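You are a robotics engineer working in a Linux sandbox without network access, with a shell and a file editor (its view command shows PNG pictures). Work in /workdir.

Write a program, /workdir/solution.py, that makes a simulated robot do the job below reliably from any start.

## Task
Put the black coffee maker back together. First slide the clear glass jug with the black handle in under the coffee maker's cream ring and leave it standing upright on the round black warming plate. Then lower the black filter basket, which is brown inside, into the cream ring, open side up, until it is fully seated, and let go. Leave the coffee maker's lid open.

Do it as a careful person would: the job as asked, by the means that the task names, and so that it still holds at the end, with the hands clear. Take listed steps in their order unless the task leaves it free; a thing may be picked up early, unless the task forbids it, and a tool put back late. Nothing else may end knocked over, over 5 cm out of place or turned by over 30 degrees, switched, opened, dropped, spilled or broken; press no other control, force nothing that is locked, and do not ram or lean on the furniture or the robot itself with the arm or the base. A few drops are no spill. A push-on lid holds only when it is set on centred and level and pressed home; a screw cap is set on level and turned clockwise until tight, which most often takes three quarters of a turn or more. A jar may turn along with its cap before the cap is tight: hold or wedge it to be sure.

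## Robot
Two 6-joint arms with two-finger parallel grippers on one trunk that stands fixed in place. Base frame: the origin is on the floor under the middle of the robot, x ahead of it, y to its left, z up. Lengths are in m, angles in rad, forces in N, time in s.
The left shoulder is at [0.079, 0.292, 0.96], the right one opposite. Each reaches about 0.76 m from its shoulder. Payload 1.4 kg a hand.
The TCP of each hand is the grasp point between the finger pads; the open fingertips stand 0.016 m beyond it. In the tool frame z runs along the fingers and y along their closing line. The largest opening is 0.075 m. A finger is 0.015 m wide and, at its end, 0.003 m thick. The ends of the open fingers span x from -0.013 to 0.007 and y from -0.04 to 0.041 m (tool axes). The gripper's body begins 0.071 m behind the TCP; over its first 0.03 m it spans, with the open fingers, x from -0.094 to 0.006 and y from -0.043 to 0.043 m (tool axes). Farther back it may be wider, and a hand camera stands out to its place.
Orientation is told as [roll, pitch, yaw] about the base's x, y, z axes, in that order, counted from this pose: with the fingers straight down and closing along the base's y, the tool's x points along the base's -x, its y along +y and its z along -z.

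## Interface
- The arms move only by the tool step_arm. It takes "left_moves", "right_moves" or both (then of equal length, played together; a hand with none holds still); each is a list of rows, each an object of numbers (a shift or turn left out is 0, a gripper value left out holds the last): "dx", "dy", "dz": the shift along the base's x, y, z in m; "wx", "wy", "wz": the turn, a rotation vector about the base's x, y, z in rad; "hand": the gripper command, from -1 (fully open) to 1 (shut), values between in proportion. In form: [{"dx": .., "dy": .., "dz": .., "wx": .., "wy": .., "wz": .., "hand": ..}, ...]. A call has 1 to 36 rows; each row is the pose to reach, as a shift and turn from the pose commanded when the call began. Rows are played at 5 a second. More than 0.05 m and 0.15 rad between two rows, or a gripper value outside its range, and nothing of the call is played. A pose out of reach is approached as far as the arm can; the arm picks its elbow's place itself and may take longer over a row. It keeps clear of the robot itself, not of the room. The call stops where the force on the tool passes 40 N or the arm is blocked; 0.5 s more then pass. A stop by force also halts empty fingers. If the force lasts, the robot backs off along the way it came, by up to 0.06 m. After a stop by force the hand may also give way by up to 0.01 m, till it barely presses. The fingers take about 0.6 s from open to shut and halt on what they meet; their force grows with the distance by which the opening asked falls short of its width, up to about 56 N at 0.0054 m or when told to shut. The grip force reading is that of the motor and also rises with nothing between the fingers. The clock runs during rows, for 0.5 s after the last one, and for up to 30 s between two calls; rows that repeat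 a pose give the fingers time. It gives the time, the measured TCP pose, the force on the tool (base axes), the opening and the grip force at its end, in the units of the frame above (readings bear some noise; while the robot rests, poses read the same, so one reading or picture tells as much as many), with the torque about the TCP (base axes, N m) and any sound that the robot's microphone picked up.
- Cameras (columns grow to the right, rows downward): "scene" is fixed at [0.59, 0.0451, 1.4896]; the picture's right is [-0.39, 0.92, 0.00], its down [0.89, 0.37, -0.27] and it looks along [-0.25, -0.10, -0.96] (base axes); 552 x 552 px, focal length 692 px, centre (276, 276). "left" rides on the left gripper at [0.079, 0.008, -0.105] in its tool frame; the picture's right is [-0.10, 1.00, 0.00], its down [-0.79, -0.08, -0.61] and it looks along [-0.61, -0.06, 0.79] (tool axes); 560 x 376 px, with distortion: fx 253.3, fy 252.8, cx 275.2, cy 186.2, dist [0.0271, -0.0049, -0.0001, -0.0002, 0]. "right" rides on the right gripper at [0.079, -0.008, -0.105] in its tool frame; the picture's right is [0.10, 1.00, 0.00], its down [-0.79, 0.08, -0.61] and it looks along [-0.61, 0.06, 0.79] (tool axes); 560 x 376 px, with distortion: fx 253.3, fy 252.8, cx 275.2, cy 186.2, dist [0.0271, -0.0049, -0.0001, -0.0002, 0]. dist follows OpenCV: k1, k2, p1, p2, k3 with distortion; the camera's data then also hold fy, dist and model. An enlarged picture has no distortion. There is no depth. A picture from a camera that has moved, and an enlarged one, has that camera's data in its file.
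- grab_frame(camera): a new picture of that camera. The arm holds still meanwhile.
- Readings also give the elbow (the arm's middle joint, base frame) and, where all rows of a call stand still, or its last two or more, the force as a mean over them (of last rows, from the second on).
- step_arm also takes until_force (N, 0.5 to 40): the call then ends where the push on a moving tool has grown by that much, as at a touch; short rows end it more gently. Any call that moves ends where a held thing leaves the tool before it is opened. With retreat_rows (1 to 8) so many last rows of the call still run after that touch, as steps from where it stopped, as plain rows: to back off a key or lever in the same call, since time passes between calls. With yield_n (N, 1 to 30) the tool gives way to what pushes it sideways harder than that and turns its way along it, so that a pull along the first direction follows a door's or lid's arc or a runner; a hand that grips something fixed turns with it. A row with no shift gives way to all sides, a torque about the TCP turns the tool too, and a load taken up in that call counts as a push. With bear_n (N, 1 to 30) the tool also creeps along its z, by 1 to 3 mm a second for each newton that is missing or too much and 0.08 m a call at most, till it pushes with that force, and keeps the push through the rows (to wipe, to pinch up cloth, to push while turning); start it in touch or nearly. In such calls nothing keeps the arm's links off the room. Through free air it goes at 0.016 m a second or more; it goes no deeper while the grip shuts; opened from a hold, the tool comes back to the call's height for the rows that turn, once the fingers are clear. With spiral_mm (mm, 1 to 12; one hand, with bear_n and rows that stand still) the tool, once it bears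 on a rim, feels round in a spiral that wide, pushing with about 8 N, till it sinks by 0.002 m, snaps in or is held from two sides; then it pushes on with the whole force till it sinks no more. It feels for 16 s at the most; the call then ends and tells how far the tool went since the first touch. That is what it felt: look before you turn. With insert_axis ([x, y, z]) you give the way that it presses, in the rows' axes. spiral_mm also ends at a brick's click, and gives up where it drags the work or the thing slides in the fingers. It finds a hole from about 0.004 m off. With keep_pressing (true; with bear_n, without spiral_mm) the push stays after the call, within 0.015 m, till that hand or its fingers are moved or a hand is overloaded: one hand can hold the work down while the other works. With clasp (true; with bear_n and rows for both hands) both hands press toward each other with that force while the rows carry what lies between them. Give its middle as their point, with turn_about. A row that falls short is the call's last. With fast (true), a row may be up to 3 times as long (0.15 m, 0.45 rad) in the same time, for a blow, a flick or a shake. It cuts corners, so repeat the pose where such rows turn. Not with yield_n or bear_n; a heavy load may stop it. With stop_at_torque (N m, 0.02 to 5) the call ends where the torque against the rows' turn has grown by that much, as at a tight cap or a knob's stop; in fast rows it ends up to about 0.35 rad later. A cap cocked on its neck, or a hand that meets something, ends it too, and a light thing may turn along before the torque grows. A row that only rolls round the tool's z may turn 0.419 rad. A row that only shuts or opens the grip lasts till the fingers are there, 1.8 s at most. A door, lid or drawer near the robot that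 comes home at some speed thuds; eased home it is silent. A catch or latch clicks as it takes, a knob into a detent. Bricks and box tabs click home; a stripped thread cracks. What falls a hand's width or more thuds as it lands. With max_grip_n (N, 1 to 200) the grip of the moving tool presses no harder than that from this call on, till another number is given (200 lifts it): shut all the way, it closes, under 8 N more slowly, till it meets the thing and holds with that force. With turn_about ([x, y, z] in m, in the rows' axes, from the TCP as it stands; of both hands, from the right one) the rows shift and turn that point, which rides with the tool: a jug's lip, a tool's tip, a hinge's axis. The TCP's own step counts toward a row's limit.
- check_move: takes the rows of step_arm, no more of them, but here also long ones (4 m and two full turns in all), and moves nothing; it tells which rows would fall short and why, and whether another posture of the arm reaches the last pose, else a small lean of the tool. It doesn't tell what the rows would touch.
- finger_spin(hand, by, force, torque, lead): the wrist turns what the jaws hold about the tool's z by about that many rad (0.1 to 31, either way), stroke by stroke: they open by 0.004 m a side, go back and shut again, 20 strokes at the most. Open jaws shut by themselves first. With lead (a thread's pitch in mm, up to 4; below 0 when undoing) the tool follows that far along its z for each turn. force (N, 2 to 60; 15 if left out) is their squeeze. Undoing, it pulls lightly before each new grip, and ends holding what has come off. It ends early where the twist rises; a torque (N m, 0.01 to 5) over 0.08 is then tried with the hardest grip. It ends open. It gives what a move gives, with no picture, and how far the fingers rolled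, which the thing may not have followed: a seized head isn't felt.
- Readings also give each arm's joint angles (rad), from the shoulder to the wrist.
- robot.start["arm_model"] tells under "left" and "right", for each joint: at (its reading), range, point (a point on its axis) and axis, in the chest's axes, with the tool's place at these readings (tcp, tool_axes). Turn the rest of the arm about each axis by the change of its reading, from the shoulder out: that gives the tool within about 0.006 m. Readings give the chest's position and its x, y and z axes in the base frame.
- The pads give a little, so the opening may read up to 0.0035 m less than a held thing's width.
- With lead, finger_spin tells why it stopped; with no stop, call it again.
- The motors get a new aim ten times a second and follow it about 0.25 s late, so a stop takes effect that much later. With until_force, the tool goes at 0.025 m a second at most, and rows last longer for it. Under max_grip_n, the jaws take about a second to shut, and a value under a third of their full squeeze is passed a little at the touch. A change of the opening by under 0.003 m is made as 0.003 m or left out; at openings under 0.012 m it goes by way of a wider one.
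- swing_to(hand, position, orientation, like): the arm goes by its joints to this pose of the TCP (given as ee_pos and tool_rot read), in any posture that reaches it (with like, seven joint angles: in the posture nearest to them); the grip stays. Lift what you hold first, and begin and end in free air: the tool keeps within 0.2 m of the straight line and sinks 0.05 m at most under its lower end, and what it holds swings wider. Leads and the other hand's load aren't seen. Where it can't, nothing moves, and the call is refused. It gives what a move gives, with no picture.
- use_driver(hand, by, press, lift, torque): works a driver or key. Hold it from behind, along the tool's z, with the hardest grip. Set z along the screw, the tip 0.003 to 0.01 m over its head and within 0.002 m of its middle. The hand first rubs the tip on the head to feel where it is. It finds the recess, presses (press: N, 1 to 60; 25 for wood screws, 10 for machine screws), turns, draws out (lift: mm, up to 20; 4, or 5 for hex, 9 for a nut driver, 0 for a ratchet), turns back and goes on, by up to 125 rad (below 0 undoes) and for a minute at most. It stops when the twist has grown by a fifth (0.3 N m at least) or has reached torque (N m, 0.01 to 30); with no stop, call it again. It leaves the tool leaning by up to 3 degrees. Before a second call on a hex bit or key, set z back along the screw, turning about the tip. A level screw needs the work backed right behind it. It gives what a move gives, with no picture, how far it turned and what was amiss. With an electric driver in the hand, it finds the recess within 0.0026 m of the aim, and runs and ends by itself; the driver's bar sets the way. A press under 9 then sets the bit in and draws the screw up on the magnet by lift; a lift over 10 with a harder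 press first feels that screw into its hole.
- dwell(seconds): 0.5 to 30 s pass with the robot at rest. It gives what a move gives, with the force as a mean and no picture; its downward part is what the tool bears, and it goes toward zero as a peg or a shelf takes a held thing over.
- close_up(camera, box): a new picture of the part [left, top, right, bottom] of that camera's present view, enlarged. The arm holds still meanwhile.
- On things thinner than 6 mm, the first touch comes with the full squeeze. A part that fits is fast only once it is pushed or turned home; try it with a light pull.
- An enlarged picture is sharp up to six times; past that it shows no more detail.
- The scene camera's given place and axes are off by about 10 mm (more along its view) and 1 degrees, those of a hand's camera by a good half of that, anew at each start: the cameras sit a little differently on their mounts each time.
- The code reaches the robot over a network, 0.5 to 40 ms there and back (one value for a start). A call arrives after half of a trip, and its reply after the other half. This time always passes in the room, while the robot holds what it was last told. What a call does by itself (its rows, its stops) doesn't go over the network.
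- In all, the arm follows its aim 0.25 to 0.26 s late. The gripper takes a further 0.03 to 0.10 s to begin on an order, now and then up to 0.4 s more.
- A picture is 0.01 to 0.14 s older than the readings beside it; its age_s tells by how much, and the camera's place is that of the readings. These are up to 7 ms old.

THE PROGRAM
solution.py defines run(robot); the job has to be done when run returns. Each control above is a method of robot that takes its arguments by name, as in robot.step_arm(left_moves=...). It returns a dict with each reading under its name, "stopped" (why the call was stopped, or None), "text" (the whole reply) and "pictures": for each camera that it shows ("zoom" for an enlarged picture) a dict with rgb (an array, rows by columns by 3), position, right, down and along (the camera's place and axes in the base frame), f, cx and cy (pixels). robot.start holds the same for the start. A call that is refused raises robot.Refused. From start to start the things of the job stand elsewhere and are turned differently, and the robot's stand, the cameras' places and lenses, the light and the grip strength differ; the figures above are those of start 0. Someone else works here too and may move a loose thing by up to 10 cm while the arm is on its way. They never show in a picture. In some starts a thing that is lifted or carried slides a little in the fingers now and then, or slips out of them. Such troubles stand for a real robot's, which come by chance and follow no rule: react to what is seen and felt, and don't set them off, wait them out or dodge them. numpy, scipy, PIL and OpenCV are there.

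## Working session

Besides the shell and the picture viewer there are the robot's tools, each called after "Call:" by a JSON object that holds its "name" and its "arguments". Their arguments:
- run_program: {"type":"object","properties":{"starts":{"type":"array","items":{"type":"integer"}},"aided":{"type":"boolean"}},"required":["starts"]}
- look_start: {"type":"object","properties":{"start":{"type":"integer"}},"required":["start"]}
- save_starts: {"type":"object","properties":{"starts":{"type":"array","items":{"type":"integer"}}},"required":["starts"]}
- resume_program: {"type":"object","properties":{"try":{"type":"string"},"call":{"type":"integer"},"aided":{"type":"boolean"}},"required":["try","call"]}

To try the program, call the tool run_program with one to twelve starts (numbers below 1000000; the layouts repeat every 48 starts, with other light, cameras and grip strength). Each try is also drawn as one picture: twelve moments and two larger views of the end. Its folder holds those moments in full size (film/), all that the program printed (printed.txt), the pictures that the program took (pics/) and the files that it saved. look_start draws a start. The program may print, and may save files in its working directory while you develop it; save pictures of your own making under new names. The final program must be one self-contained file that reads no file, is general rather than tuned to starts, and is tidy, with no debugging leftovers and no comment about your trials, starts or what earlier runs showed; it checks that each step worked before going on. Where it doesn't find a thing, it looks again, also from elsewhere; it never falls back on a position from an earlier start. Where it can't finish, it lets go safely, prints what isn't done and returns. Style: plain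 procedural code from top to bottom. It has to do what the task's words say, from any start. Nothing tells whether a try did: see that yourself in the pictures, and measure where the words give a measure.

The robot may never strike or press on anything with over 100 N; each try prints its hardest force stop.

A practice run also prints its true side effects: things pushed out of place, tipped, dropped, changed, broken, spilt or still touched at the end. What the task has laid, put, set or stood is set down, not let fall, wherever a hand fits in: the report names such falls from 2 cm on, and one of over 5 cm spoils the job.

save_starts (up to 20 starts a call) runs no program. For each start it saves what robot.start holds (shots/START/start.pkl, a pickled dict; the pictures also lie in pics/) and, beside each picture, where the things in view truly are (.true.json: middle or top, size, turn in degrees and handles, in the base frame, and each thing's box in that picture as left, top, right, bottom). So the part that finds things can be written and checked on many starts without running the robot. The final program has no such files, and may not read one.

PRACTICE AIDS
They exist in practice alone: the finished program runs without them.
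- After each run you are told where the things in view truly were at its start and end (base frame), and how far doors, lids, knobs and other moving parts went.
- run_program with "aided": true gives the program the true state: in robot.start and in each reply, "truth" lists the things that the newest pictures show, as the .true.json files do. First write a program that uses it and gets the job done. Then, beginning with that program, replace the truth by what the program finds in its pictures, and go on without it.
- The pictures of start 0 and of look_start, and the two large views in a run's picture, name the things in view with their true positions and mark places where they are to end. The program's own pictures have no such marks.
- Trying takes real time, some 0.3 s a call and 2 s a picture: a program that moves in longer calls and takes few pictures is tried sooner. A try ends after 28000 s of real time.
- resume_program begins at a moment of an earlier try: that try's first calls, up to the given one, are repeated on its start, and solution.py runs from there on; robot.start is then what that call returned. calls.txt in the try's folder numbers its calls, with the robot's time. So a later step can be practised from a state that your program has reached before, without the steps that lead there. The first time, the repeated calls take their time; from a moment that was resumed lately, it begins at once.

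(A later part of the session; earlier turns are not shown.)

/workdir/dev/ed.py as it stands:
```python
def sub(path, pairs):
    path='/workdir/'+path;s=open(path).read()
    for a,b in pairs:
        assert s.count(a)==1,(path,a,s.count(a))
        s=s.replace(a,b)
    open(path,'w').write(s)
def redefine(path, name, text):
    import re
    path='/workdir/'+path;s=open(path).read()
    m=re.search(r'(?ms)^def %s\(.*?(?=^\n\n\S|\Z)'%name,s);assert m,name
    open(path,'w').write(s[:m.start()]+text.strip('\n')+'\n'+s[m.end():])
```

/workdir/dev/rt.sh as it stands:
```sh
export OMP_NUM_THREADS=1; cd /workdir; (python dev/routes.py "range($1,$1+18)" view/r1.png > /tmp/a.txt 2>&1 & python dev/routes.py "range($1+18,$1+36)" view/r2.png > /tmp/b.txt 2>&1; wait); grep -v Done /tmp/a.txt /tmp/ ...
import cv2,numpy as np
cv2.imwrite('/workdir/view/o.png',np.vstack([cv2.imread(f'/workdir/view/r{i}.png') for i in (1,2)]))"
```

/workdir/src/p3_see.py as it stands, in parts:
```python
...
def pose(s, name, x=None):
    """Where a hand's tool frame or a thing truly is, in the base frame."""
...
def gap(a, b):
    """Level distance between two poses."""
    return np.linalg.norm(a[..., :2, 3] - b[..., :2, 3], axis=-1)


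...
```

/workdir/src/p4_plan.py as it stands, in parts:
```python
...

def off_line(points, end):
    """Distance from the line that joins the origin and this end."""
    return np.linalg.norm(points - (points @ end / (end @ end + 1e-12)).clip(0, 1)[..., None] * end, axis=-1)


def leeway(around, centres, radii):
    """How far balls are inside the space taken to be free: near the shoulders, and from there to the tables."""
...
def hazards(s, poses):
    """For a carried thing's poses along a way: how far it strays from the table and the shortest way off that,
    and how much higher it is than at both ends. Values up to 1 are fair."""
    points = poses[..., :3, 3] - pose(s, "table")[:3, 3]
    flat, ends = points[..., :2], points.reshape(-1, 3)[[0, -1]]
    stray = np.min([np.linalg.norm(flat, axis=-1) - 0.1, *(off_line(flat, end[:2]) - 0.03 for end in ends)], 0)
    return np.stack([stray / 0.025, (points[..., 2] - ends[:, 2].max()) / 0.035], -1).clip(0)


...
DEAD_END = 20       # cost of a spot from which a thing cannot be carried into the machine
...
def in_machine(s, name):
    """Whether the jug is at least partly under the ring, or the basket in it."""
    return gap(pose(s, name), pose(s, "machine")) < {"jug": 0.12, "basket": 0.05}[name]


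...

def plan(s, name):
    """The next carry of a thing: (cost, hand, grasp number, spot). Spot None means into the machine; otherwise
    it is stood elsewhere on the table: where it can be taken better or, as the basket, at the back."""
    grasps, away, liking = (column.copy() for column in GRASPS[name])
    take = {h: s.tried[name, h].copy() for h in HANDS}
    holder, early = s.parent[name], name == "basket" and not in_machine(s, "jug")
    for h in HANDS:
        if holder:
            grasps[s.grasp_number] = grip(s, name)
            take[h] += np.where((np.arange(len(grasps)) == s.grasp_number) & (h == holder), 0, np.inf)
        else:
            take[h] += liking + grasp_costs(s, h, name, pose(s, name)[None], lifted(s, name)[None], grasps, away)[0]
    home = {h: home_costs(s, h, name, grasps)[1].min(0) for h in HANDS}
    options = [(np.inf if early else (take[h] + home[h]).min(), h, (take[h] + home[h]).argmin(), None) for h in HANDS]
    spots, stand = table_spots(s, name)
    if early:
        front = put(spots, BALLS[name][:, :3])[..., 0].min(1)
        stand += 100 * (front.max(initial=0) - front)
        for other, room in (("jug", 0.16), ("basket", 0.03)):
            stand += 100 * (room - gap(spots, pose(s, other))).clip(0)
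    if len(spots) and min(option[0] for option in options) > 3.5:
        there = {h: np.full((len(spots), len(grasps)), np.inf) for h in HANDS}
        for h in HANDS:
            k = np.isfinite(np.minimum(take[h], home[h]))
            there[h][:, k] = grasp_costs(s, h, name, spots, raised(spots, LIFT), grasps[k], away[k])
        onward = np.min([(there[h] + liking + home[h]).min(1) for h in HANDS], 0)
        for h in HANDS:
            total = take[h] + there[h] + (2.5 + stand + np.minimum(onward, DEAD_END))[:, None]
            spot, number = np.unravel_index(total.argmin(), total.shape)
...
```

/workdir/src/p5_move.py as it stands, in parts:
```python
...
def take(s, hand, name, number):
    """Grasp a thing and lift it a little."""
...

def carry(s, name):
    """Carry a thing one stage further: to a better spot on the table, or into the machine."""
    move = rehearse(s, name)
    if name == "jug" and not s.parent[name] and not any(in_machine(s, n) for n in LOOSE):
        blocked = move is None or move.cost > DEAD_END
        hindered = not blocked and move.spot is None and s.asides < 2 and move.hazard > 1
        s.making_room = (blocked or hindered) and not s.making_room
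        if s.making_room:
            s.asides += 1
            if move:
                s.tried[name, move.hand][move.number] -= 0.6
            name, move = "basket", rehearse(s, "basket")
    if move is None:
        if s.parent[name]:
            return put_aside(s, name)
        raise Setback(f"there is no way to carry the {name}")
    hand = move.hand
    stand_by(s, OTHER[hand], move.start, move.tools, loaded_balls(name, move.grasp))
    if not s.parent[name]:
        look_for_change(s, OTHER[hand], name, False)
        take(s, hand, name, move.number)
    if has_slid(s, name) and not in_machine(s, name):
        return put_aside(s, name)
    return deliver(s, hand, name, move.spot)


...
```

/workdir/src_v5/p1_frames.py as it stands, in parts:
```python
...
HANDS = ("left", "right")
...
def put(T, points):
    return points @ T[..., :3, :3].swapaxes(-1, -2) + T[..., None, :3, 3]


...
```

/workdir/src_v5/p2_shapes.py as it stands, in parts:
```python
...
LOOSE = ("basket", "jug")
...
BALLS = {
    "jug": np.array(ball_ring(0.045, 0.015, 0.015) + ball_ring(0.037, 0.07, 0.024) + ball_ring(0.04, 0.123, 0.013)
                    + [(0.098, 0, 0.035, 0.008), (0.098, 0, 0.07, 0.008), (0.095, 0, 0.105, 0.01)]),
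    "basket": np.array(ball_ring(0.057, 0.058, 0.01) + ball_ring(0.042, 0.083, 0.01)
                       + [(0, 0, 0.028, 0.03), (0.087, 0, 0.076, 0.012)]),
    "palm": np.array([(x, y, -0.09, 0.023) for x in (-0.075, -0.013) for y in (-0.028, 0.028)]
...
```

```bash
cd /workdir; cat > /tmp/e.py <<'E'
exec(open('/workdir/dev/ed.py').read())
sub('src/p4_plan.py',[('''        front = put(spots, BALLS[name][:, :3])[..., 0].min(1)
        stand += 100 * (front.max(initial=0) - front)
        for other, room in (("jug", 0.16), ("basket", 0.03)):
            stand += 100 * (room - gap(spots, pose(s, other))).clip(0)
''','''        jug, machine = (pose(s, other)[:2, 3] for other in ("jug", "machine"))
        aside = off_line(put(spots, BALLS[name][:, :3])[..., :2] - jug, machine - jug).min(1)
        stand += 100 * (aside.max(initial=0) - aside + (0.03 - gap(spots, pose(s, name))).clip(0))
'''),
('as the basket, at the back."""','as the basket, is out of the jug\'s way."""'),
("(points[..., 2] - ends[:, 2].max()) / 0.035]","(points[..., 2] - ends[:, 2].max() - 0.015) / 0.04]")])
E
python /tmp/e.py; time bash dev/rt.sh 0 >/dev/null; cat /tmp/a.txt /tmp/b.txt | tr -d "'" | cut -c1-330
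```

```text
[j 3.8 r az0 p64 -> [-5 -8] 120] hazards [0. 0.] | [j 0.9 l az0 p30 ] hazards [0.  2.1] | [b 7.6 r az-60 p62 -> [11  4] -120] hazards [0.1 0.2] | [j 0.7 l az0 p30 ] hazards [0.3 0.1] | [b 1.1 l az-150 p48 ] hazards [0.1 0. ] | Done.
0 [0/8cm h3 r10, 16/36cm h4 r26]
[j 3.9 r az0 p52 -> [ 0 -9] 135] hazards [0. 0.] | [j 1.0 l az0 p20 ] hazards [0.4 1.9] | [b 4.5 l az-60 p62 -> [-10   7] -165] hazards [0.2 0. ] | [j 4.3 l az0 p64 -> [9 0] 120] hazards [0.1 0. ] | [j 1.0 l az0 p20 ] hazards [0.6 1. ] | [b 0.4 l az60 p62 ] hazards [0.2 0. ] | Done.
1 [0/6cm h3 r10, 0/16cm h4 r11, 22/34cm h7 r30]
[j 3.5 r az0 p40 -> [ 5 -8] 180] hazards [0. 0.] | [j 0.5 l az0 p25 ] hazards [0.8 1.9] | [b 3.7 l az150 p62 -> [-11   4] -135] hazards [0. 0.] | [j 0.9 l az0 p25 ] hazards [0.7 1. ] | [b 0.4 l az60 p62 ] hazards [0.2 0. ] | Done.
2 [0/6cm h3 r9, 17/38cm h7 r26]
[j 4.5 r az150 p60 -> [ 5 -8] 180] hazards [0. 0.] | [j 0.5 l az0 p25 ] hazards [1.  1.3] | [b 3.6 l az-90 p62 -> [-11   4] -135] hazards [0. 0.] | [j 0.9 l az0 p25 ] hazards [0.7 1.1] | [b 0.4 l az60 p62 ] hazards [0.2 0. ] | Done.
3 [6/9cm h4 r14, 18/38cm h8 r26]
[j 6.8 r az150 p60 -> [9 0] 120] hazards [0.2 0. ] | [j 1.7 l az0 p30 ] hazards [0.9 1.7] | [b 3.7 l az90 p62 -> [-12   0] 90] hazards [0. 0.] | [j 0.8 l az0 p30 ] hazards [0.3 0. ] | [b 0.4 l az60 p62 ] hazards [0.1 0. ] | Done.
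4 [0/11cm h3 r12, 15/29cm h3 r26]
[j 5.1 r az60 p60 -> [-5 -8] 105] hazards [0.1 0. ] | [j 1.2 l az0 p20 ] hazards [1.8 0. ] | [b 7.8 r az-60 p62 -> [11  4] -120] hazards [0.1 0.2] | [j 0.7 l az0 p30 ] hazards [0.2 0.1] | [b 1.1 l az-150 p48 ] hazards [0.1 0. ] | Done.
5 [4/9cm h4 r14, 18/36cm h4 r26]
[j 4.6 r az0 p64 -> [ 4 -8] 150] hazards [0. 0.] | [j 1.6 l az0 p30 ] hazards [0.8 2.1] | [b 4.0 r az150 p62 -> [-11   4] 45] hazards [0.3 0. ] | [j 4.2 r az0 p52 -> [ 4 -8] 105] hazards [0. 0.] | [j 1.1 l az0 p25 ] hazards [0.7 0.1] | [b 0.4 l az90 p62 ] hazards [0.1 0. ] | Done.
6 [0/6cm h3 r11, 0/5cm h3 r11, 29/49cm h4 r37]
[j 5.2 r az150 p60 -> [ 4 -8] 165] hazards [0.1 0. ] | [j 1.3 l az0 p30 ] hazards [0.3 2.1] | [b 3.8 l az-120 p62 -> [-11   4] -135] hazards [0. 0.] | [j 3.8 r az0 p64 -> [ 4 -8] 105] hazards [0. 0.] | [j 1.0 l az0 p25 ] hazards [0.6 0.1] | [b 0.4 l az60 p62 ] hazards [0.2 0. ] | Done.
7 [4/9cm h4 r14, 0/4cm h3 r11, 25/44cm h4 r34]
[j 5.1 r az60 p72 -> [ 0 -9] 150] hazards [0. 0.] | [j 1.2 l az0 p30 ] hazards [0.1 2.2] | [b 4.5 l az-90 p62 -> [-10   7] 75] hazards [0. 0.] | [j 2.4 l az0 p25 ] hazards [1.1 1. ] | [b 0.4 l az60 p62 ] hazards [0.2 0. ] | Done.
8 [3/7cm h3 r13, 19/41cm h7 r26]
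[j 5.3 r az90 p60 -> [ 8 -5] 105] hazards [0.2 0. ] | [j 1.0 l az0 p30 ] hazards [0.5 1.7] | [b 3.7 l az90 p62 -> [-12   0] 120] hazards [0. 0.] | [j 0.9 l az0 p30 ] hazards [0.2 0. ] | [b 0.4 l az60 p62 ] hazards [0.1 0. ] | Done.
9 [3/12cm h3 r14, 15/33cm h3 r26]
[j 5.1 r az150 p72 -> [ 4 -8] 165] hazards [0.1 0.1] | [j 1.2 l az0 p30 ] hazards [0.1 2.2] | [b 4.0 l az-90 p62 -> [-11   4] -135] hazards [0. 0.] | [j 3.8 r az0 p64 -> [ 4 -8] 105] hazards [0. 0.] | [j 1.0 l az0 p25 ] hazards [0.6 0.1] | [b 0.4 l az60 p62 ] hazards [0.2 0. ] | Done.
10 [5/9cm h4 r14, 0/4cm h3 r11, 25/44cm h4 r34]
[j 4.6 r az-150 p60 -> [ 0 -9] 165] hazards [0.1 0. ] | [j 0.5 l az0 p25 ] hazards [0.7 2. ] | [b 4.1 r az-90 p62 -> [-11   4] 150] hazards [0. 0.] | [j 1.2 l az0 p30 ] hazards [0.7 0.6] | [b 0.4 l az60 p62 ] hazards [0.2 0. ] | Done.
11 [0/10cm h3 r11, 17/41cm h6 r26]
[j 6.1 r az150 p72 -> [ 4 -8] 165] hazards [0.3 0.3] | [j 1.7 l az0 p30 ] hazards [0.7 1.9] | [b 3.8 l az-90 p62 -> [-11   4] -135] hazards [0. 0.] | [j 3.8 r az0 p64 -> [ 4 -8] 105] hazards [0. 0.] | [j 1.0 l az0 p25 ] hazards [0.6 0.1] | [b 0.4 l az60 p62 ] hazards [0.2 0. ] | Done.
12 [7/12cm h5 r13, 0/4cm h3 r11, 25/44cm h4 r34]
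[j 1.1 l az0 p30 ] hazards [0.1 2.1] | [b 4.0 l az-90 p62 -> [-11   4] 180] hazards [0. 0.] | [j 4.1 r az0 p64 -> [ 4 -8] 105] hazards [0.2 0. ] | [j 1.0 l az0 p25 ] hazards [0.6 0.1] | [b 0.4 l az60 p62 ] hazards [0.2 0. ] | Done.
13 [6/11cm h4 r15, 25/44cm h4 r34]
[j 3.4 r az0 p64 -> [ 0 -9] 165] hazards [0. 0.] | [j 0.5 l az0 p25 ] hazards [0.4 2.1] | [b 4.1 r az-90 p62 -> [-11   4] 150] hazards [0. 0.] | [j 1.2 l az0 p30 ] hazards [0.6 0.7] | [b 0.4 l az60 p62 ] hazards [0.2 0. ] | Done.
14 [0/5cm h3 r11, 17/41cm h6 r26]
[j 4.1 r az0 p40 -> [ 4 -8] 165] hazards [0. 0.] | [j 1.2 l az0 p30 ] hazards [0.1 2.2] | [b 4.0 l az-90 p62 -> [-11   4] -135] hazards [0. 0.] | [j 3.8 r az0 p64 -> [ 4 -8] 105] hazards [0. 0.] | [j 1.0 l az0 p25 ] hazards [0.6 0.1] | [b 0.4 l az60 p62 ] hazards [0.2 0. ] | Done.
15 [0/4cm h3 r11, 0/4cm h3 r11, 25/44cm h4 r34]
[j 5.1 r az120 p72 -> [ 4 -8] 150] hazards [0. 0.] | [j 1.2 l az0 p30 ] hazards [0.8 2.2] | [b 4.2 l az-150 p62 -> [-11   4] -135] hazards [0.3 0. ] | [j 3.8 r az0 p64 -> [ 4 -8] 105] hazards [0. 0.] | [j 0.9 l az0 p25 ] hazards [0.4 0.2] | [b 0.5 l az-120 p62 ] hazards [0.2 0. ] | Done.
16 [3/7cm h4 r13, 0/5cm h3 r11, 28/48cm h4 r37]
[j 4.5 r az60 p60 -> [ 0 -9] 165] hazards [0. 0.] | [j 0.5 l az0 p25 ] hazards [0.5 2. ] | [b 4.1 r az-90 p62 -> [-11   4] 150] hazards [0. 0.] | [j 1.2 l az0 p30 ] hazards [0.6 0.6] | [b 0.4 l az60 p62 ] hazards [0.2 0. ] | Done.
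17 [0/11cm h4 r12, 17/41cm h7 r26]
[j 3.5 r az0 p40 -> [-5 -8] 120] hazards [0. 0.] | [j 0.6 l az0 p30 ] hazards [0. 2.] | [b 8.5 r az60 p76 -> [-7 10] 60] hazards [0.1 0. ] | [j 4.8 r az0 p64 -> [ 0 -9] 150] hazards [0. 0.] | [j 1.7 l az0 p20 ] hazards [0.6 2. ] | [b 4.3 l az60 p62 -> [-10   7] 75] hazards [0. 0.] | [j 1.5 l az0 p30 ] hazards [0.4 1.6] | [b 0.4 
18 [0/11cm h3 r11, 0/7cm h3 r11, 26/47cm h10 r30]
[j 3.4 r az0 p64 -> [ 5 -8] 180] hazards [0. 0.] | [j 0.5 l az0 p25 ] hazards [0.3 2.1] | [b 3.9 l az-90 p62 -> [-11   4] -135] hazards [0. 0.] | [j 0.9 l az0 p25 ] hazards [0.7 1.1] | [b 0.4 l az60 p62 ] hazards [0.2 0. ] | Done.
19 [0/3cm h3 r10, 17/37cm h8 r26]
[j 3.5 r az0 p64 -> [-8 -4] 120] hazards [0. 0.] | [j 0.6 l az0 p30 ] hazards [0. 2.] | [b 10.0 r az90 p48 -> [9 0] -135] hazards [0.2 0.8] | [j 0.5 l az0 p30 ] hazards [0. 0.] | [b 1.5 l az-150 p48 ] hazards [0. 0.] | Done.
20 [0/8cm h3 r9, 15/32cm h4 r26]
[j 4.4 r az0 p40 -> [ 0 -9] 150] hazards [0.1 0. ] | [j 1.2 l az0 p30 ] hazards [0.1 2.2] | [b 4.5 l az60 p62 -> [-10   7] 75] hazards [0. 0.] | [j 2.4 l az0 p25 ] hazards [0.4 1.5] | [b 0.4 l az90 p62 ] hazards [0.2 0. ] | Done.
21 [0/10cm h3 r12, 20/42cm h7 r26]
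[j 3.4 l az0 p52 -> [-5 -8] 120] hazards [0. 0.] | [j 0.5 l az0 p25 ] hazards [1.8 0. ] | [b 4.8 r az120 p62 -> [11 -4] -45] hazards [0.1 0. ] | [j 0.5 l az0 p25 ] hazards [0.1 0. ] | [b 1.1 r az90 p48 ] hazards [0.2 0. ] | Done.
22 [0/1cm h3 r9, 16/33cm h4 r26]
[j 5.1 r az150 p60 -> [ 4 -8] 165] hazards [0. 0.] | [j 1.2 l az0 p30 ] hazards [0.1 2.2] | [b 4.0 l az-90 p62 -> [-11   4] -135] hazards [0. 0.] | [j 3.8 r az0 p64 -> [ 4 -8] 105] hazards [0. 0.] | [j 1.0 l az0 p25 ] hazards [0.6 0.1] | [b 0.4 l az60 p62 ] hazards [0.2 0. ] | Done.
23 [3/8cm h4 r13, 0/4cm h3 r11, 25/44cm h4 r34]
[j 5.1 r az90 p60 -> [ 8 -5] 105] hazards [0. 0.] | [j 1.0 l az0 p30 ] hazards [0.9 1.7] | [b 3.7 r az90 p62 -> [-12   0] 120] hazards [0.1 0. ] | [j 0.8 l az0 p30 ] hazards [0. 0.] | [b 0.4 l az60 p62 ] hazards [0.1 0. ] | Done.
24 [0/2cm h3 r11, 16/33cm h4 r26]
[j 3.5 r az0 p40 -> [ 5 -8] 180] hazards [0. 0.] | [j 0.5 l az0 p25 ] hazards [0.8 1.9] | [b 3.7 l az150 p62 -> [-11   4] -135] hazards [0. 0.] | [j 0.9 l az0 p25 ] hazards [0.7 1.1] | [b 0.4 l az60 p62 ] hazards [0.2 0. ] | Done.
25 [0/6cm h3 r9, 17/38cm h8 r26]
[j 4.3 l az0 p64 -> [-5 -8] 120] hazards [0. 0.] | [j 0.6 l az0 p25 ] hazards [2.2 0. ] | [b 4.7 r az-120 p62 -> [11 -4] 105] hazards [0. 0.] | [j 0.5 l az0 p25 ] hazards [0.1 0. ] | [b 0.8 r az120 p48 ] hazards [0.1 0. ] | Done.
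26 [0/5cm h3 r12, 16/33cm h4 r26]
[j 1.5 r az0 p30 ] hazards [0.6 0. ] | [b 0.8 l az-60 p48 ] hazards [0.1 0. ] | Done.
27 [17/37cm h4 r26]
[j 5.2 r az60 p72 -> [ 0 -9] 150] hazards [0. 0.] | [j 1.2 l az0 p30 ] hazards [0.1 2.2] | [b 4.5 l az-90 p62 -> [-10   7] 75] hazards [0. 0.] | [j 2.4 l az0 p25 ] hazards [0.9 1. ] | [b 0.4 l az60 p62 ] hazards [0.2 0. ] | Done.
28 [2/6cm h3 r14, 23/46cm h7 r28]
[j 3.9 l az0 p64 -> [-8 -4] 90] hazards [0. 0.] | [j 1.0 l az0 p20 ] hazards [1.3 0. ] | [b 8.7 r az-60 p48 -> [11  4] -120] hazards [0.4 0.4] | [j 0.7 l az0 p30 ] hazards [0.3 0.2] | [b 1.1 l az-150 p48 ] hazards [0.1 0. ] | Done.
29 [0/7cm h3 r9, 18/33cm h4 r26]
[j 3.4 r az0 p64 -> [ 5 -8] 180] hazards [0. 0.] | [j 0.5 l az0 p25 ] hazards [0.3 2.1] | [b 3.9 l az-90 p62 -> [-11   4] -135] hazards [0. 0.] | [j 0.9 l az0 p25 ] hazards [0.7 1. ] | [b 0.4 l az60 p62 ] hazards [0.2 0. ] | Done.
30 [0/2cm h3 r11, 17/38cm h8 r26]
[j 4.5 r az0 p64 -> [ 0 -9] 135] hazards [0. 0.] | [j 1.6 l az0 p20 ] hazards [0.  2.1] | [b 4.2 l az180 p62 -> [-10   7] -165] hazards [0. 0.] | [j 4.3 l az0 p64 -> [9 0] 120] hazards [0.1 0. ] | [j 1.0 l az0 p20 ] hazards [0.7 1. ] | [b 0.4 l az60 p62 ] hazards [0.2 0. ] | Done.
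31 [0/6cm h3 r10, 0/16cm h4 r11, 22/34cm h8 r30]
[j 4.3 r az0 p64 -> [ 4 -8] 150] hazards [0. 0.] | [j 1.2 l az0 p30 ] hazards [2.4 0. ] | [b 4.2 l az-90 p76 -> [-11   4] -135] hazards [0.3 0. ] | [j 3.7 l az0 p52 -> [ 4 -8] 105] hazards [0. 0.] | [j 0.6 l az0 p25 ] hazards [0.2 0.1] | [b 0.5 l az-120 p62 ] hazards [0.2 0. ] | Done.
32 [0/4cm h3 r12, 0/5cm h3 r11, 15/36cm h4 r26]
[j 4.4 r az60 p60 -> [-5 -8] 105] hazards [0.2 0.1] | [j 0.5 l az0 p20 ] hazards [0.6 0. ] | [b 0.8 l az60 p48 ] hazards [0. 0.] | Done.
33 [4/9cm h4 r14, 17/34cm h4 r26]
[j 5.1 r az150 p60 -> [ 4 -8] 165] hazards [0.1 0.1] | [j 1.2 l az0 p30 ] hazards [0.1 2.2] | [b 4.0 l az-90 p62 -> [-11   4] -135] hazards [0. 0.] | [j 3.8 r az0 p64 -> [ 4 -8] 105] hazards [0. 0.] | [j 1.0 l az0 p25 ] hazards [0.6 0.1] | [b 0.4 l az60 p62 ] hazards [0.2 0. ] | Done.
34 [4/9cm h4 r14, 0/4cm h3 r11, 25/44cm h4 r34]
[j 5.4 r az150 p60 -> [ 4 -8] 150] hazards [0.2 0.1] | [j 1.4 l az0 p25 ] hazards [0.6 2.2] | [b 4.2 r az-90 p62 -> [-11   4] -135] hazards [0.3 0. ] | [j 3.8 r az0 p64 -> [ 4 -8] 105] hazards [0. 0.] | [j 0.9 l az0 p25 ] hazards [0.4 0.2] | [b 0.5 l az-120 p62 ] hazards [0.2 0. ] | Done.
35 [2/8cm h4 r13, 0/5cm h3 r11, 29/48cm h4 r37]
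real	7m3.754s
user	13m33.454s
sys	0m5.369s
```

View /workdir/view/o.png

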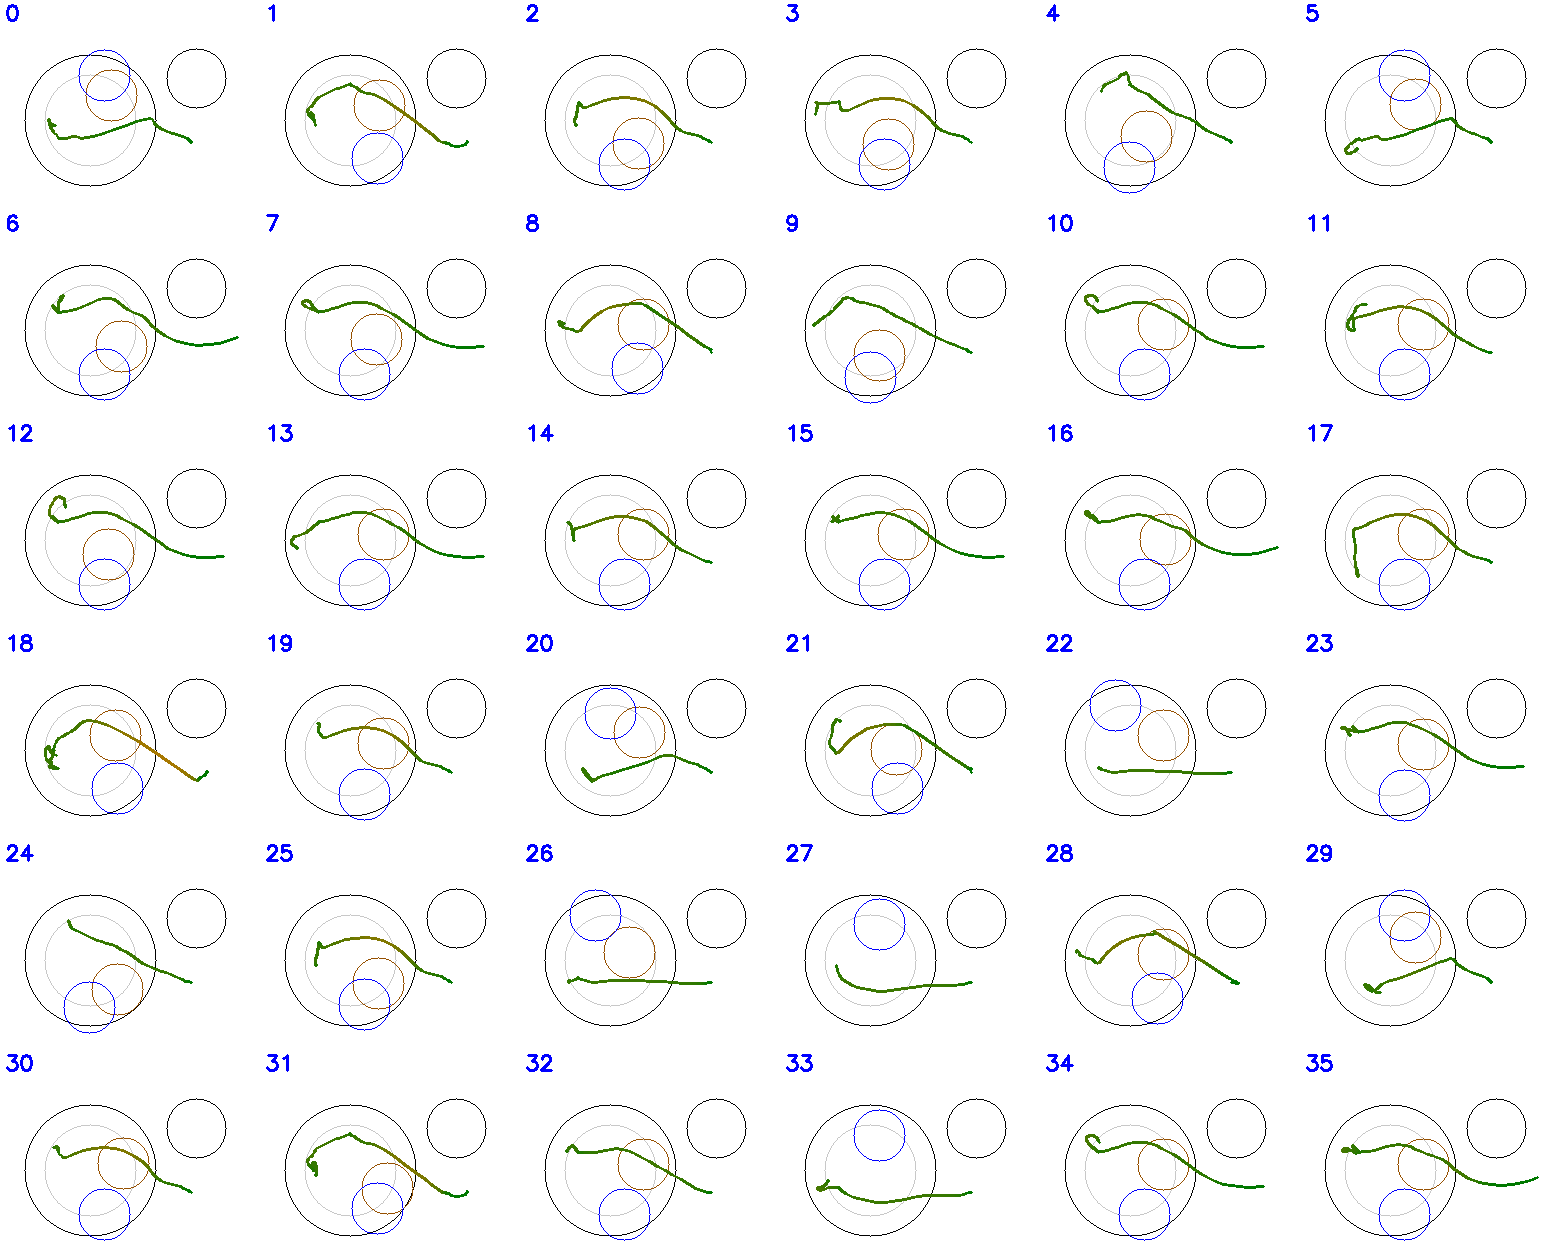

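```bash
cd /workdir; cp src_v5/p5_move.py src/p5_move.py; cat > /tmp/e.py <<'E'
exec(open('/workdir/dev/ed.py').read())
redefine('src/p4_plan.py','off_line','''
def off_line(points, end):
    """Distance from the line that joins the origin and this end."""
    part = (points * end).sum(-1) / ((end * end).sum(-1) + 1e-12)
    return np.linalg.norm(points - part.clip(0, 1)[..., None] * end, axis=-1)
''')
sub('src/p4_plan.py',[('''        jug, machine = (pose(s, other)[:2, 3] for other in ("jug", "machine"))
        aside = off_line(put(spots, BALLS[name][:, :3])[..., :2] - jug, machine - jug).min(1)
        stand += 100 * (aside.max(initial=0) - aside + (0.03 - gap(spots, pose(s, name))).clip(0))
''','''        far = gap(spots, pose(s, "machine"))
        stand += 40 * (far.max(initial=0) - far) + 100 * (0.03 - gap(spots, pose(s, name))).clip(0)
    elif name == "jug":
        stand += 100 * overlap(s, spots)
'''),
('''    options = [(np.inf if early else (take[h] + home[h]).min(), h, (take[h] + home[h]).argmin(), None) for h in HANDS]
''','''    extra = np.inf if early else 100 * overlap(s, pose(s, name)) if name == "jug" else 0
    options = [((take[h] + home[h]).min() + extra, h, (take[h] + home[h]).argmin(), None) for h in HANDS]
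'''),
('def plan(s, name):','''def overlap(s, spots):
    """How far the basket reaches into the lane that leads from each of these spots straight to the machine."""
    machine = pose(s, "machine")[:2, 3]
    return (0.16 - off_line(pose(s, "basket")[:2, 3] - machine, spots[..., :2, 3] - machine)).clip(0)


def plan(s, name):''')])
sub('src/p5_move.py',[('''    """Carry a thing one stage further: to a better spot on the table, or into the machine.
    While the jug has no way in, every other carry moves the basket aside instead."""
    cost, hand, number, spot = plan(s, name)
    blocked = cost > DEAD_END and name == "jug" and not s.parent[name] and not any(in_machine(s, n) for n in LOOSE)
    s.making_room = blocked and not s.making_room
    if s.making_room:
        name, (cost, hand, number, spot) = "basket", plan(s, "basket")
''','''    """Carry a thing one stage further: to a better spot on the table, or into the machine."""
    name, (cost, hand, number, spot) = next_carry(s, name)
'''),('def carry(s, name):','''def next_carry(s, name):
    """The thing to carry now and the plan for it. The basket is moved aside first, if the jug would have to be
    lifted over it; and at every other turn while the jug has no way in at all."""
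    own = plan(s, name)
    if name == "basket" or s.parent[name] or any(in_machine(s, n) for n in LOOSE):
        return name, own
    s.making_room = own[0] > DEAD_END and not s.making_room
    if s.making_room or (s.asides < 3 and overlap(s, pose(s, "jug")) > 0.04):
        aside = plan(s, "basket")
        machine = pose(s, "machine")
        if s.making_room or (aside[0] < DEAD_END and gap(aside[3], machine) > gap(pose(s, "basket"), machine) + 0.04):
            s.asides += 1
            return "basket", aside
    return name, own


def carry(s, name):''')])
E
python /tmp/e.py; time bash dev/rt.sh 0 >/dev/null; cat /tmp/a.txt /tmp/b.txt | tr -d "'" | paste - - | cut -c1-330
```

```text
[b 5.3 l az-60 p62 -> [-12   0] -165] [j 3.7 r az0 p64 -> [4 0] 120] [j 0.7 l az0 p30 ] [b 0.4 l az60 p62 ] Done.	0 [0/18cm h4 r10, 15/28cm h3 r26]
[b 5.2 l az-60 p62 -> [-12   0] -165] [j 3.7 r az0 p64 -> [4 0] 120] [j 0.7 l az0 p30 ] [b 0.4 l az60 p62 ] Done.	1 [0/18cm h4 r10, 16/28cm h3 r26]
[b 4.9 l az-120 p62 -> [-12   0] -165] [j 3.7 r az0 p64 -> [5 0] 135] [j 0.6 l az0 p25 ] [b 0.4 l az60 p62 ] Done.	2 [0/19cm h4 r10, 16/28cm h4 r26]
[b 3.8 l az-120 p62 -> [-11  -4] -165] [j 4.5 r az150 p60 -> [5 0] 135] [j 0.4 l az0 p25 ] [b 0.4 l az-90 p62 ] Done.	3 [3/15cm h3 r14, 16/28cm h3 r26]
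[j 9.4 r az150 p60 -> [9 0] 120] [j 4.3 l az0 p30 ] [b 0.4 l az90 p62 ] Done.	4 [0/11cm h3 r12, 26/36cm h10 r26]
[b 7.5 l az-90 p62 -> [-10   7] -135] [j 5.4 r az60 p60 -> [9 0] 120] [j 1.0 l az0 p20 ] [b 0.4 l az60 p62 ] Done.	5 [0/21cm h3 r11, 22/34cm h7 r30]
[j 8.6 r az0 p64 -> [ 8 -5] 165] [j 5.2 l az0 p30 ] [b 0.5 l az-120 p62 ] Done.	6 [0/5cm h3 r11, 29/49cm h12 r37]
[b 4.3 r az-60 p62 -> [-10  -7] -135] [j 4.7 r az60 p60 -> [ 8 -5] 120] [j 0.7 l az0 p30 ] [b 0.5 l az-120 p62 ] Done.	7 [0/7cm h3 r12, 16/33cm h3 r26]
[b 4.4 l az-90 p62 -> [-11  -4] 165] [j 4.7 r az150 p60 -> [4 0] 135] [j 0.7 l az0 p30 ] [b 0.4 l az60 p62 ] Done.	8 [0/14cm h3 r11, 15/28cm h3 r26]
[b 3.7 l az90 p62 -> [-11  -4] 120] [j 4.8 r az120 p72 -> [4 0] 135] [j 0.7 l az0 p30 ] [b 0.4 l az60 p62 ] Done.	9 [3/16cm h3 r14, 16/28cm h3 r26]
[b 4.5 r az-90 p62 -> [-10  -7] -165] [j 4.7 r az60 p60 -> [ 8 -5] 120] [j 0.7 l az0 p30 ] [b 0.4 l az-90 p62 ] Done.	10 [0/5cm h3 r11, 16/33cm h3 r26]
[b 4.9 r az-90 p62 -> [-10  -7] 165] [j 5.4 r az-150 p60 -> [-4  8] -165] [j 0.9 l az0 p25 ] [b 0.8 l az-90 p48 ] Done.	11 [0/24cm h5 r10, 14/18cm h3 r26]
[j 12.0 r az150 p72 -> [ 4 -8] 165] [b 4.5 l az60 p62 -> [-12   0] -165] [j 3.7 r az0 p64 -> [ 4 -8] 105] [j 0.8 l az0 p30 ] [b 0.4 l az-90 p62 ] Done.	12 [7/12cm h5 r13, 0/7cm h4 r12, 15/35cm h4 r26]
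[b 4.8 l az-90 p62 -> [-11   4] -135] [j 4.1 r az0 p64 -> [ 4 -8] 105] [j 1.0 l az0 p25 ] [b 0.4 l az60 p62 ] Done.	13 [6/11cm h4 r15, 25/44cm h4 r34]
[b 4.8 r az-60 p62 -> [-11  -4] 105] [j 3.5 r az0 p64 -> [5 0] 135] [j 0.4 l az0 p20 ] [b 0.4 l az60 p62 ] Done.	14 [0/15cm h4 r11, 16/27cm h3 r26]
[b 4.6 r az-60 p62 -> [-10  -7] 150] [j 2.6 r az0 p30 ] [b 0.4 l az60 p62 ] Done.	15 [17/39cm h7 r26]
[b 4.6 r az-90 p62 -> [-10  -7] 150] [j 4.9 r az60 p60 -> [ 8 -5] 120] [j 0.8 l az0 p25 ] 	   NOROUTE left load True from [ 0.48 -0.13  0.59] [52 41 20 34 99] to [0.35 0.17 0.55] [38 28 22 99 86] min [33 12  0 31 86] [24 20 20  6 28]
[b 0.8 l az-90 p48 ] Done.	16 [0/7cm h3 r12, 28/44cm h3 r37]
[b 7.3 r az-90 p62 -> [-10   7] 150] [j 4.9 r az60 p60 -> [ 5 -8] 165] [j 0.7 l az0 p25 ] [b 0.4 l az60 p62 ] Done.	17 [0/12cm h3 r11, 18/38cm h9 r26]
[b 5.5 r az-60 p62 -> [-12   0] -165] [j 3.4 r az0 p64 -> [5 0] 120] [j 0.5 l az0 p25 ] [b 0.4 l az-90 p62 ] Done.	18 [0/18cm h4 r10, 15/28cm h3 r26]
[b 4.5 l az-90 p62 -> [-10  -7] -165] [j 1.5 r az0 p30 ] [b 0.5 l az-120 p62 ] Done.	19 [15/37cm h7 r26]
[b 10.1 l az-60 p48 -> [9 0] 135] [j 4.4 r az0 p25 -> [-8  4] -75] [j 1.2 r az0 p30 ] [b 1.9 l az-60 p48 ] Done.	20 [0/9cm h3 r9, 17/22cm h3 r26]
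[b 4.4 l az60 p62 -> [-10  -7] 90] [j 1.0 r az0 p30 ] [b 0.4 l az90 p62 ] Done.	21 [17/36cm h7 r26]
[b 5.4 r az60 p62 -> [10 -7] -120] [j 3.4 l az0 p52 -> [-8 -4] 90] [j 0.5 l az0 p20 ] [b 1.0 r az-60 p48 ] Done.	22 [0/5cm h3 r10, 16/30cm h3 r26]
[b 4.8 l az-90 p62 -> [-11  -4] -150] [j 4.7 r az150 p60 -> [4 0] 135] [j 0.7 l az0 p30 ] [b 0.5 l az-120 p62 ] Done.	23 [0/11cm h3 r11, 16/28cm h3 r26]
[j 5.1 r az90 p60 -> [ 8 -5] 105] [j 1.0 l az0 p30 ] [b 0.7 l az60 p76 ] Done.	24 [0/2cm h3 r11, 24/38cm h7 r26]
[b 4.9 l az-120 p62 -> [-12   0] -165] [j 3.7 r az0 p64 -> [5 0] 135] [j 0.6 l az0 p25 ] [b 0.4 l az60 p62 ] Done.	25 [0/18cm h4 r10, 15/28cm h4 r26]
[b 4.9 r az-60 p62 -> [10 -7] 105] [j 3.5 l az0 p64 -> [-8 -4] 90] [j 0.5 l az0 p20 ] [b 0.8 r az120 p48 ] Done.	26 [0/7cm h3 r12, 16/30cm h3 r26]
[b 5.8 l az-60 p48 -> [-12   0] 120] [j 3.7 r az0 p64 -> [5 0] 135] [j 0.6 l az0 p25 ] [b 0.4 l az60 p62 ] Done.	27 [0/19cm h4 r10, 15/28cm h4 r26]
[b 4.8 r az-60 p62 -> [-11  -4] 90] [j 4.8 r az120 p72 -> [ 4 -8] 105] [j 0.7 l az0 p30 ] [b 0.4 l az60 p62 ] Done.	28 [3/7cm h3 r13, 16/35cm h3 r26]
[b 9.2 r az-60 p48 -> [9 0] 135] [j 4.0 l az0 p64 -> [-8  4] 105] [j 0.9 l az0 p30 ] [b 0.9 l az-60 p48 ] Done.	29 [0/7cm h3 r9, 18/37cm h11 r26]
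[b 4.3 r az-60 p62 -> [-10  -7] 120] [j 2.3 r az0 p30 ] [b 0.4 l az60 p62 ] Done.	30 [15/39cm h6 r26]
[b 5.0 l az-120 p62 -> [-12   0] -165] [j 3.7 r az0 p64 -> [4 0] 120] [j 0.7 l az0 p30 ] [b 0.4 l az60 p62 ] Done.	31 [0/18cm h4 r10, 16/28cm h3 r26]
[b 4.5 r az-90 p62 -> [-10  -7] 180] [j 2.9 r az0 p30 ] [b 0.4 l az-90 p62 ] Done.	32 [22/46cm h7 r30]
[b 5.0 r az-60 p62 -> [-12   0] 150] [j 4.5 r az90 p60 -> [4 0] 120] [j 0.5 l az0 p20 ] [b 0.4 l az-90 p62 ] Done.	33 [2/18cm h3 r13, 16/28cm h4 r26]
[b 4.5 r az-90 p62 -> [-10  -7] -165] [j 4.7 r az60 p60 -> [ 8 -5] 120] [j 0.7 l az0 p30 ] [b 0.4 l az-90 p62 ] Done.	34 [0/4cm h3 r11, 16/33cm h3 r26]
[b 4.8 r az-90 p62 -> [-11  -4] 180] [j 4.8 r az150 p60 -> [4 0] 135] [j 0.9 l az0 p25 ] 	   NOROUTE left load True from [ 0.43 -0.1   0.58] [68 41 19 26 99] to [0.35 0.17 0.55] [38 29 22 99 86] min [36 15  6 26 86] [23 22 23  0 28]
[b 0.5 l az-120 p62 ] Done.	35 [0/10cm h3 r9, 27/39cm h3 r37]
real	6m41.652s
user	13m1.705s
sys	0m5.972s
```

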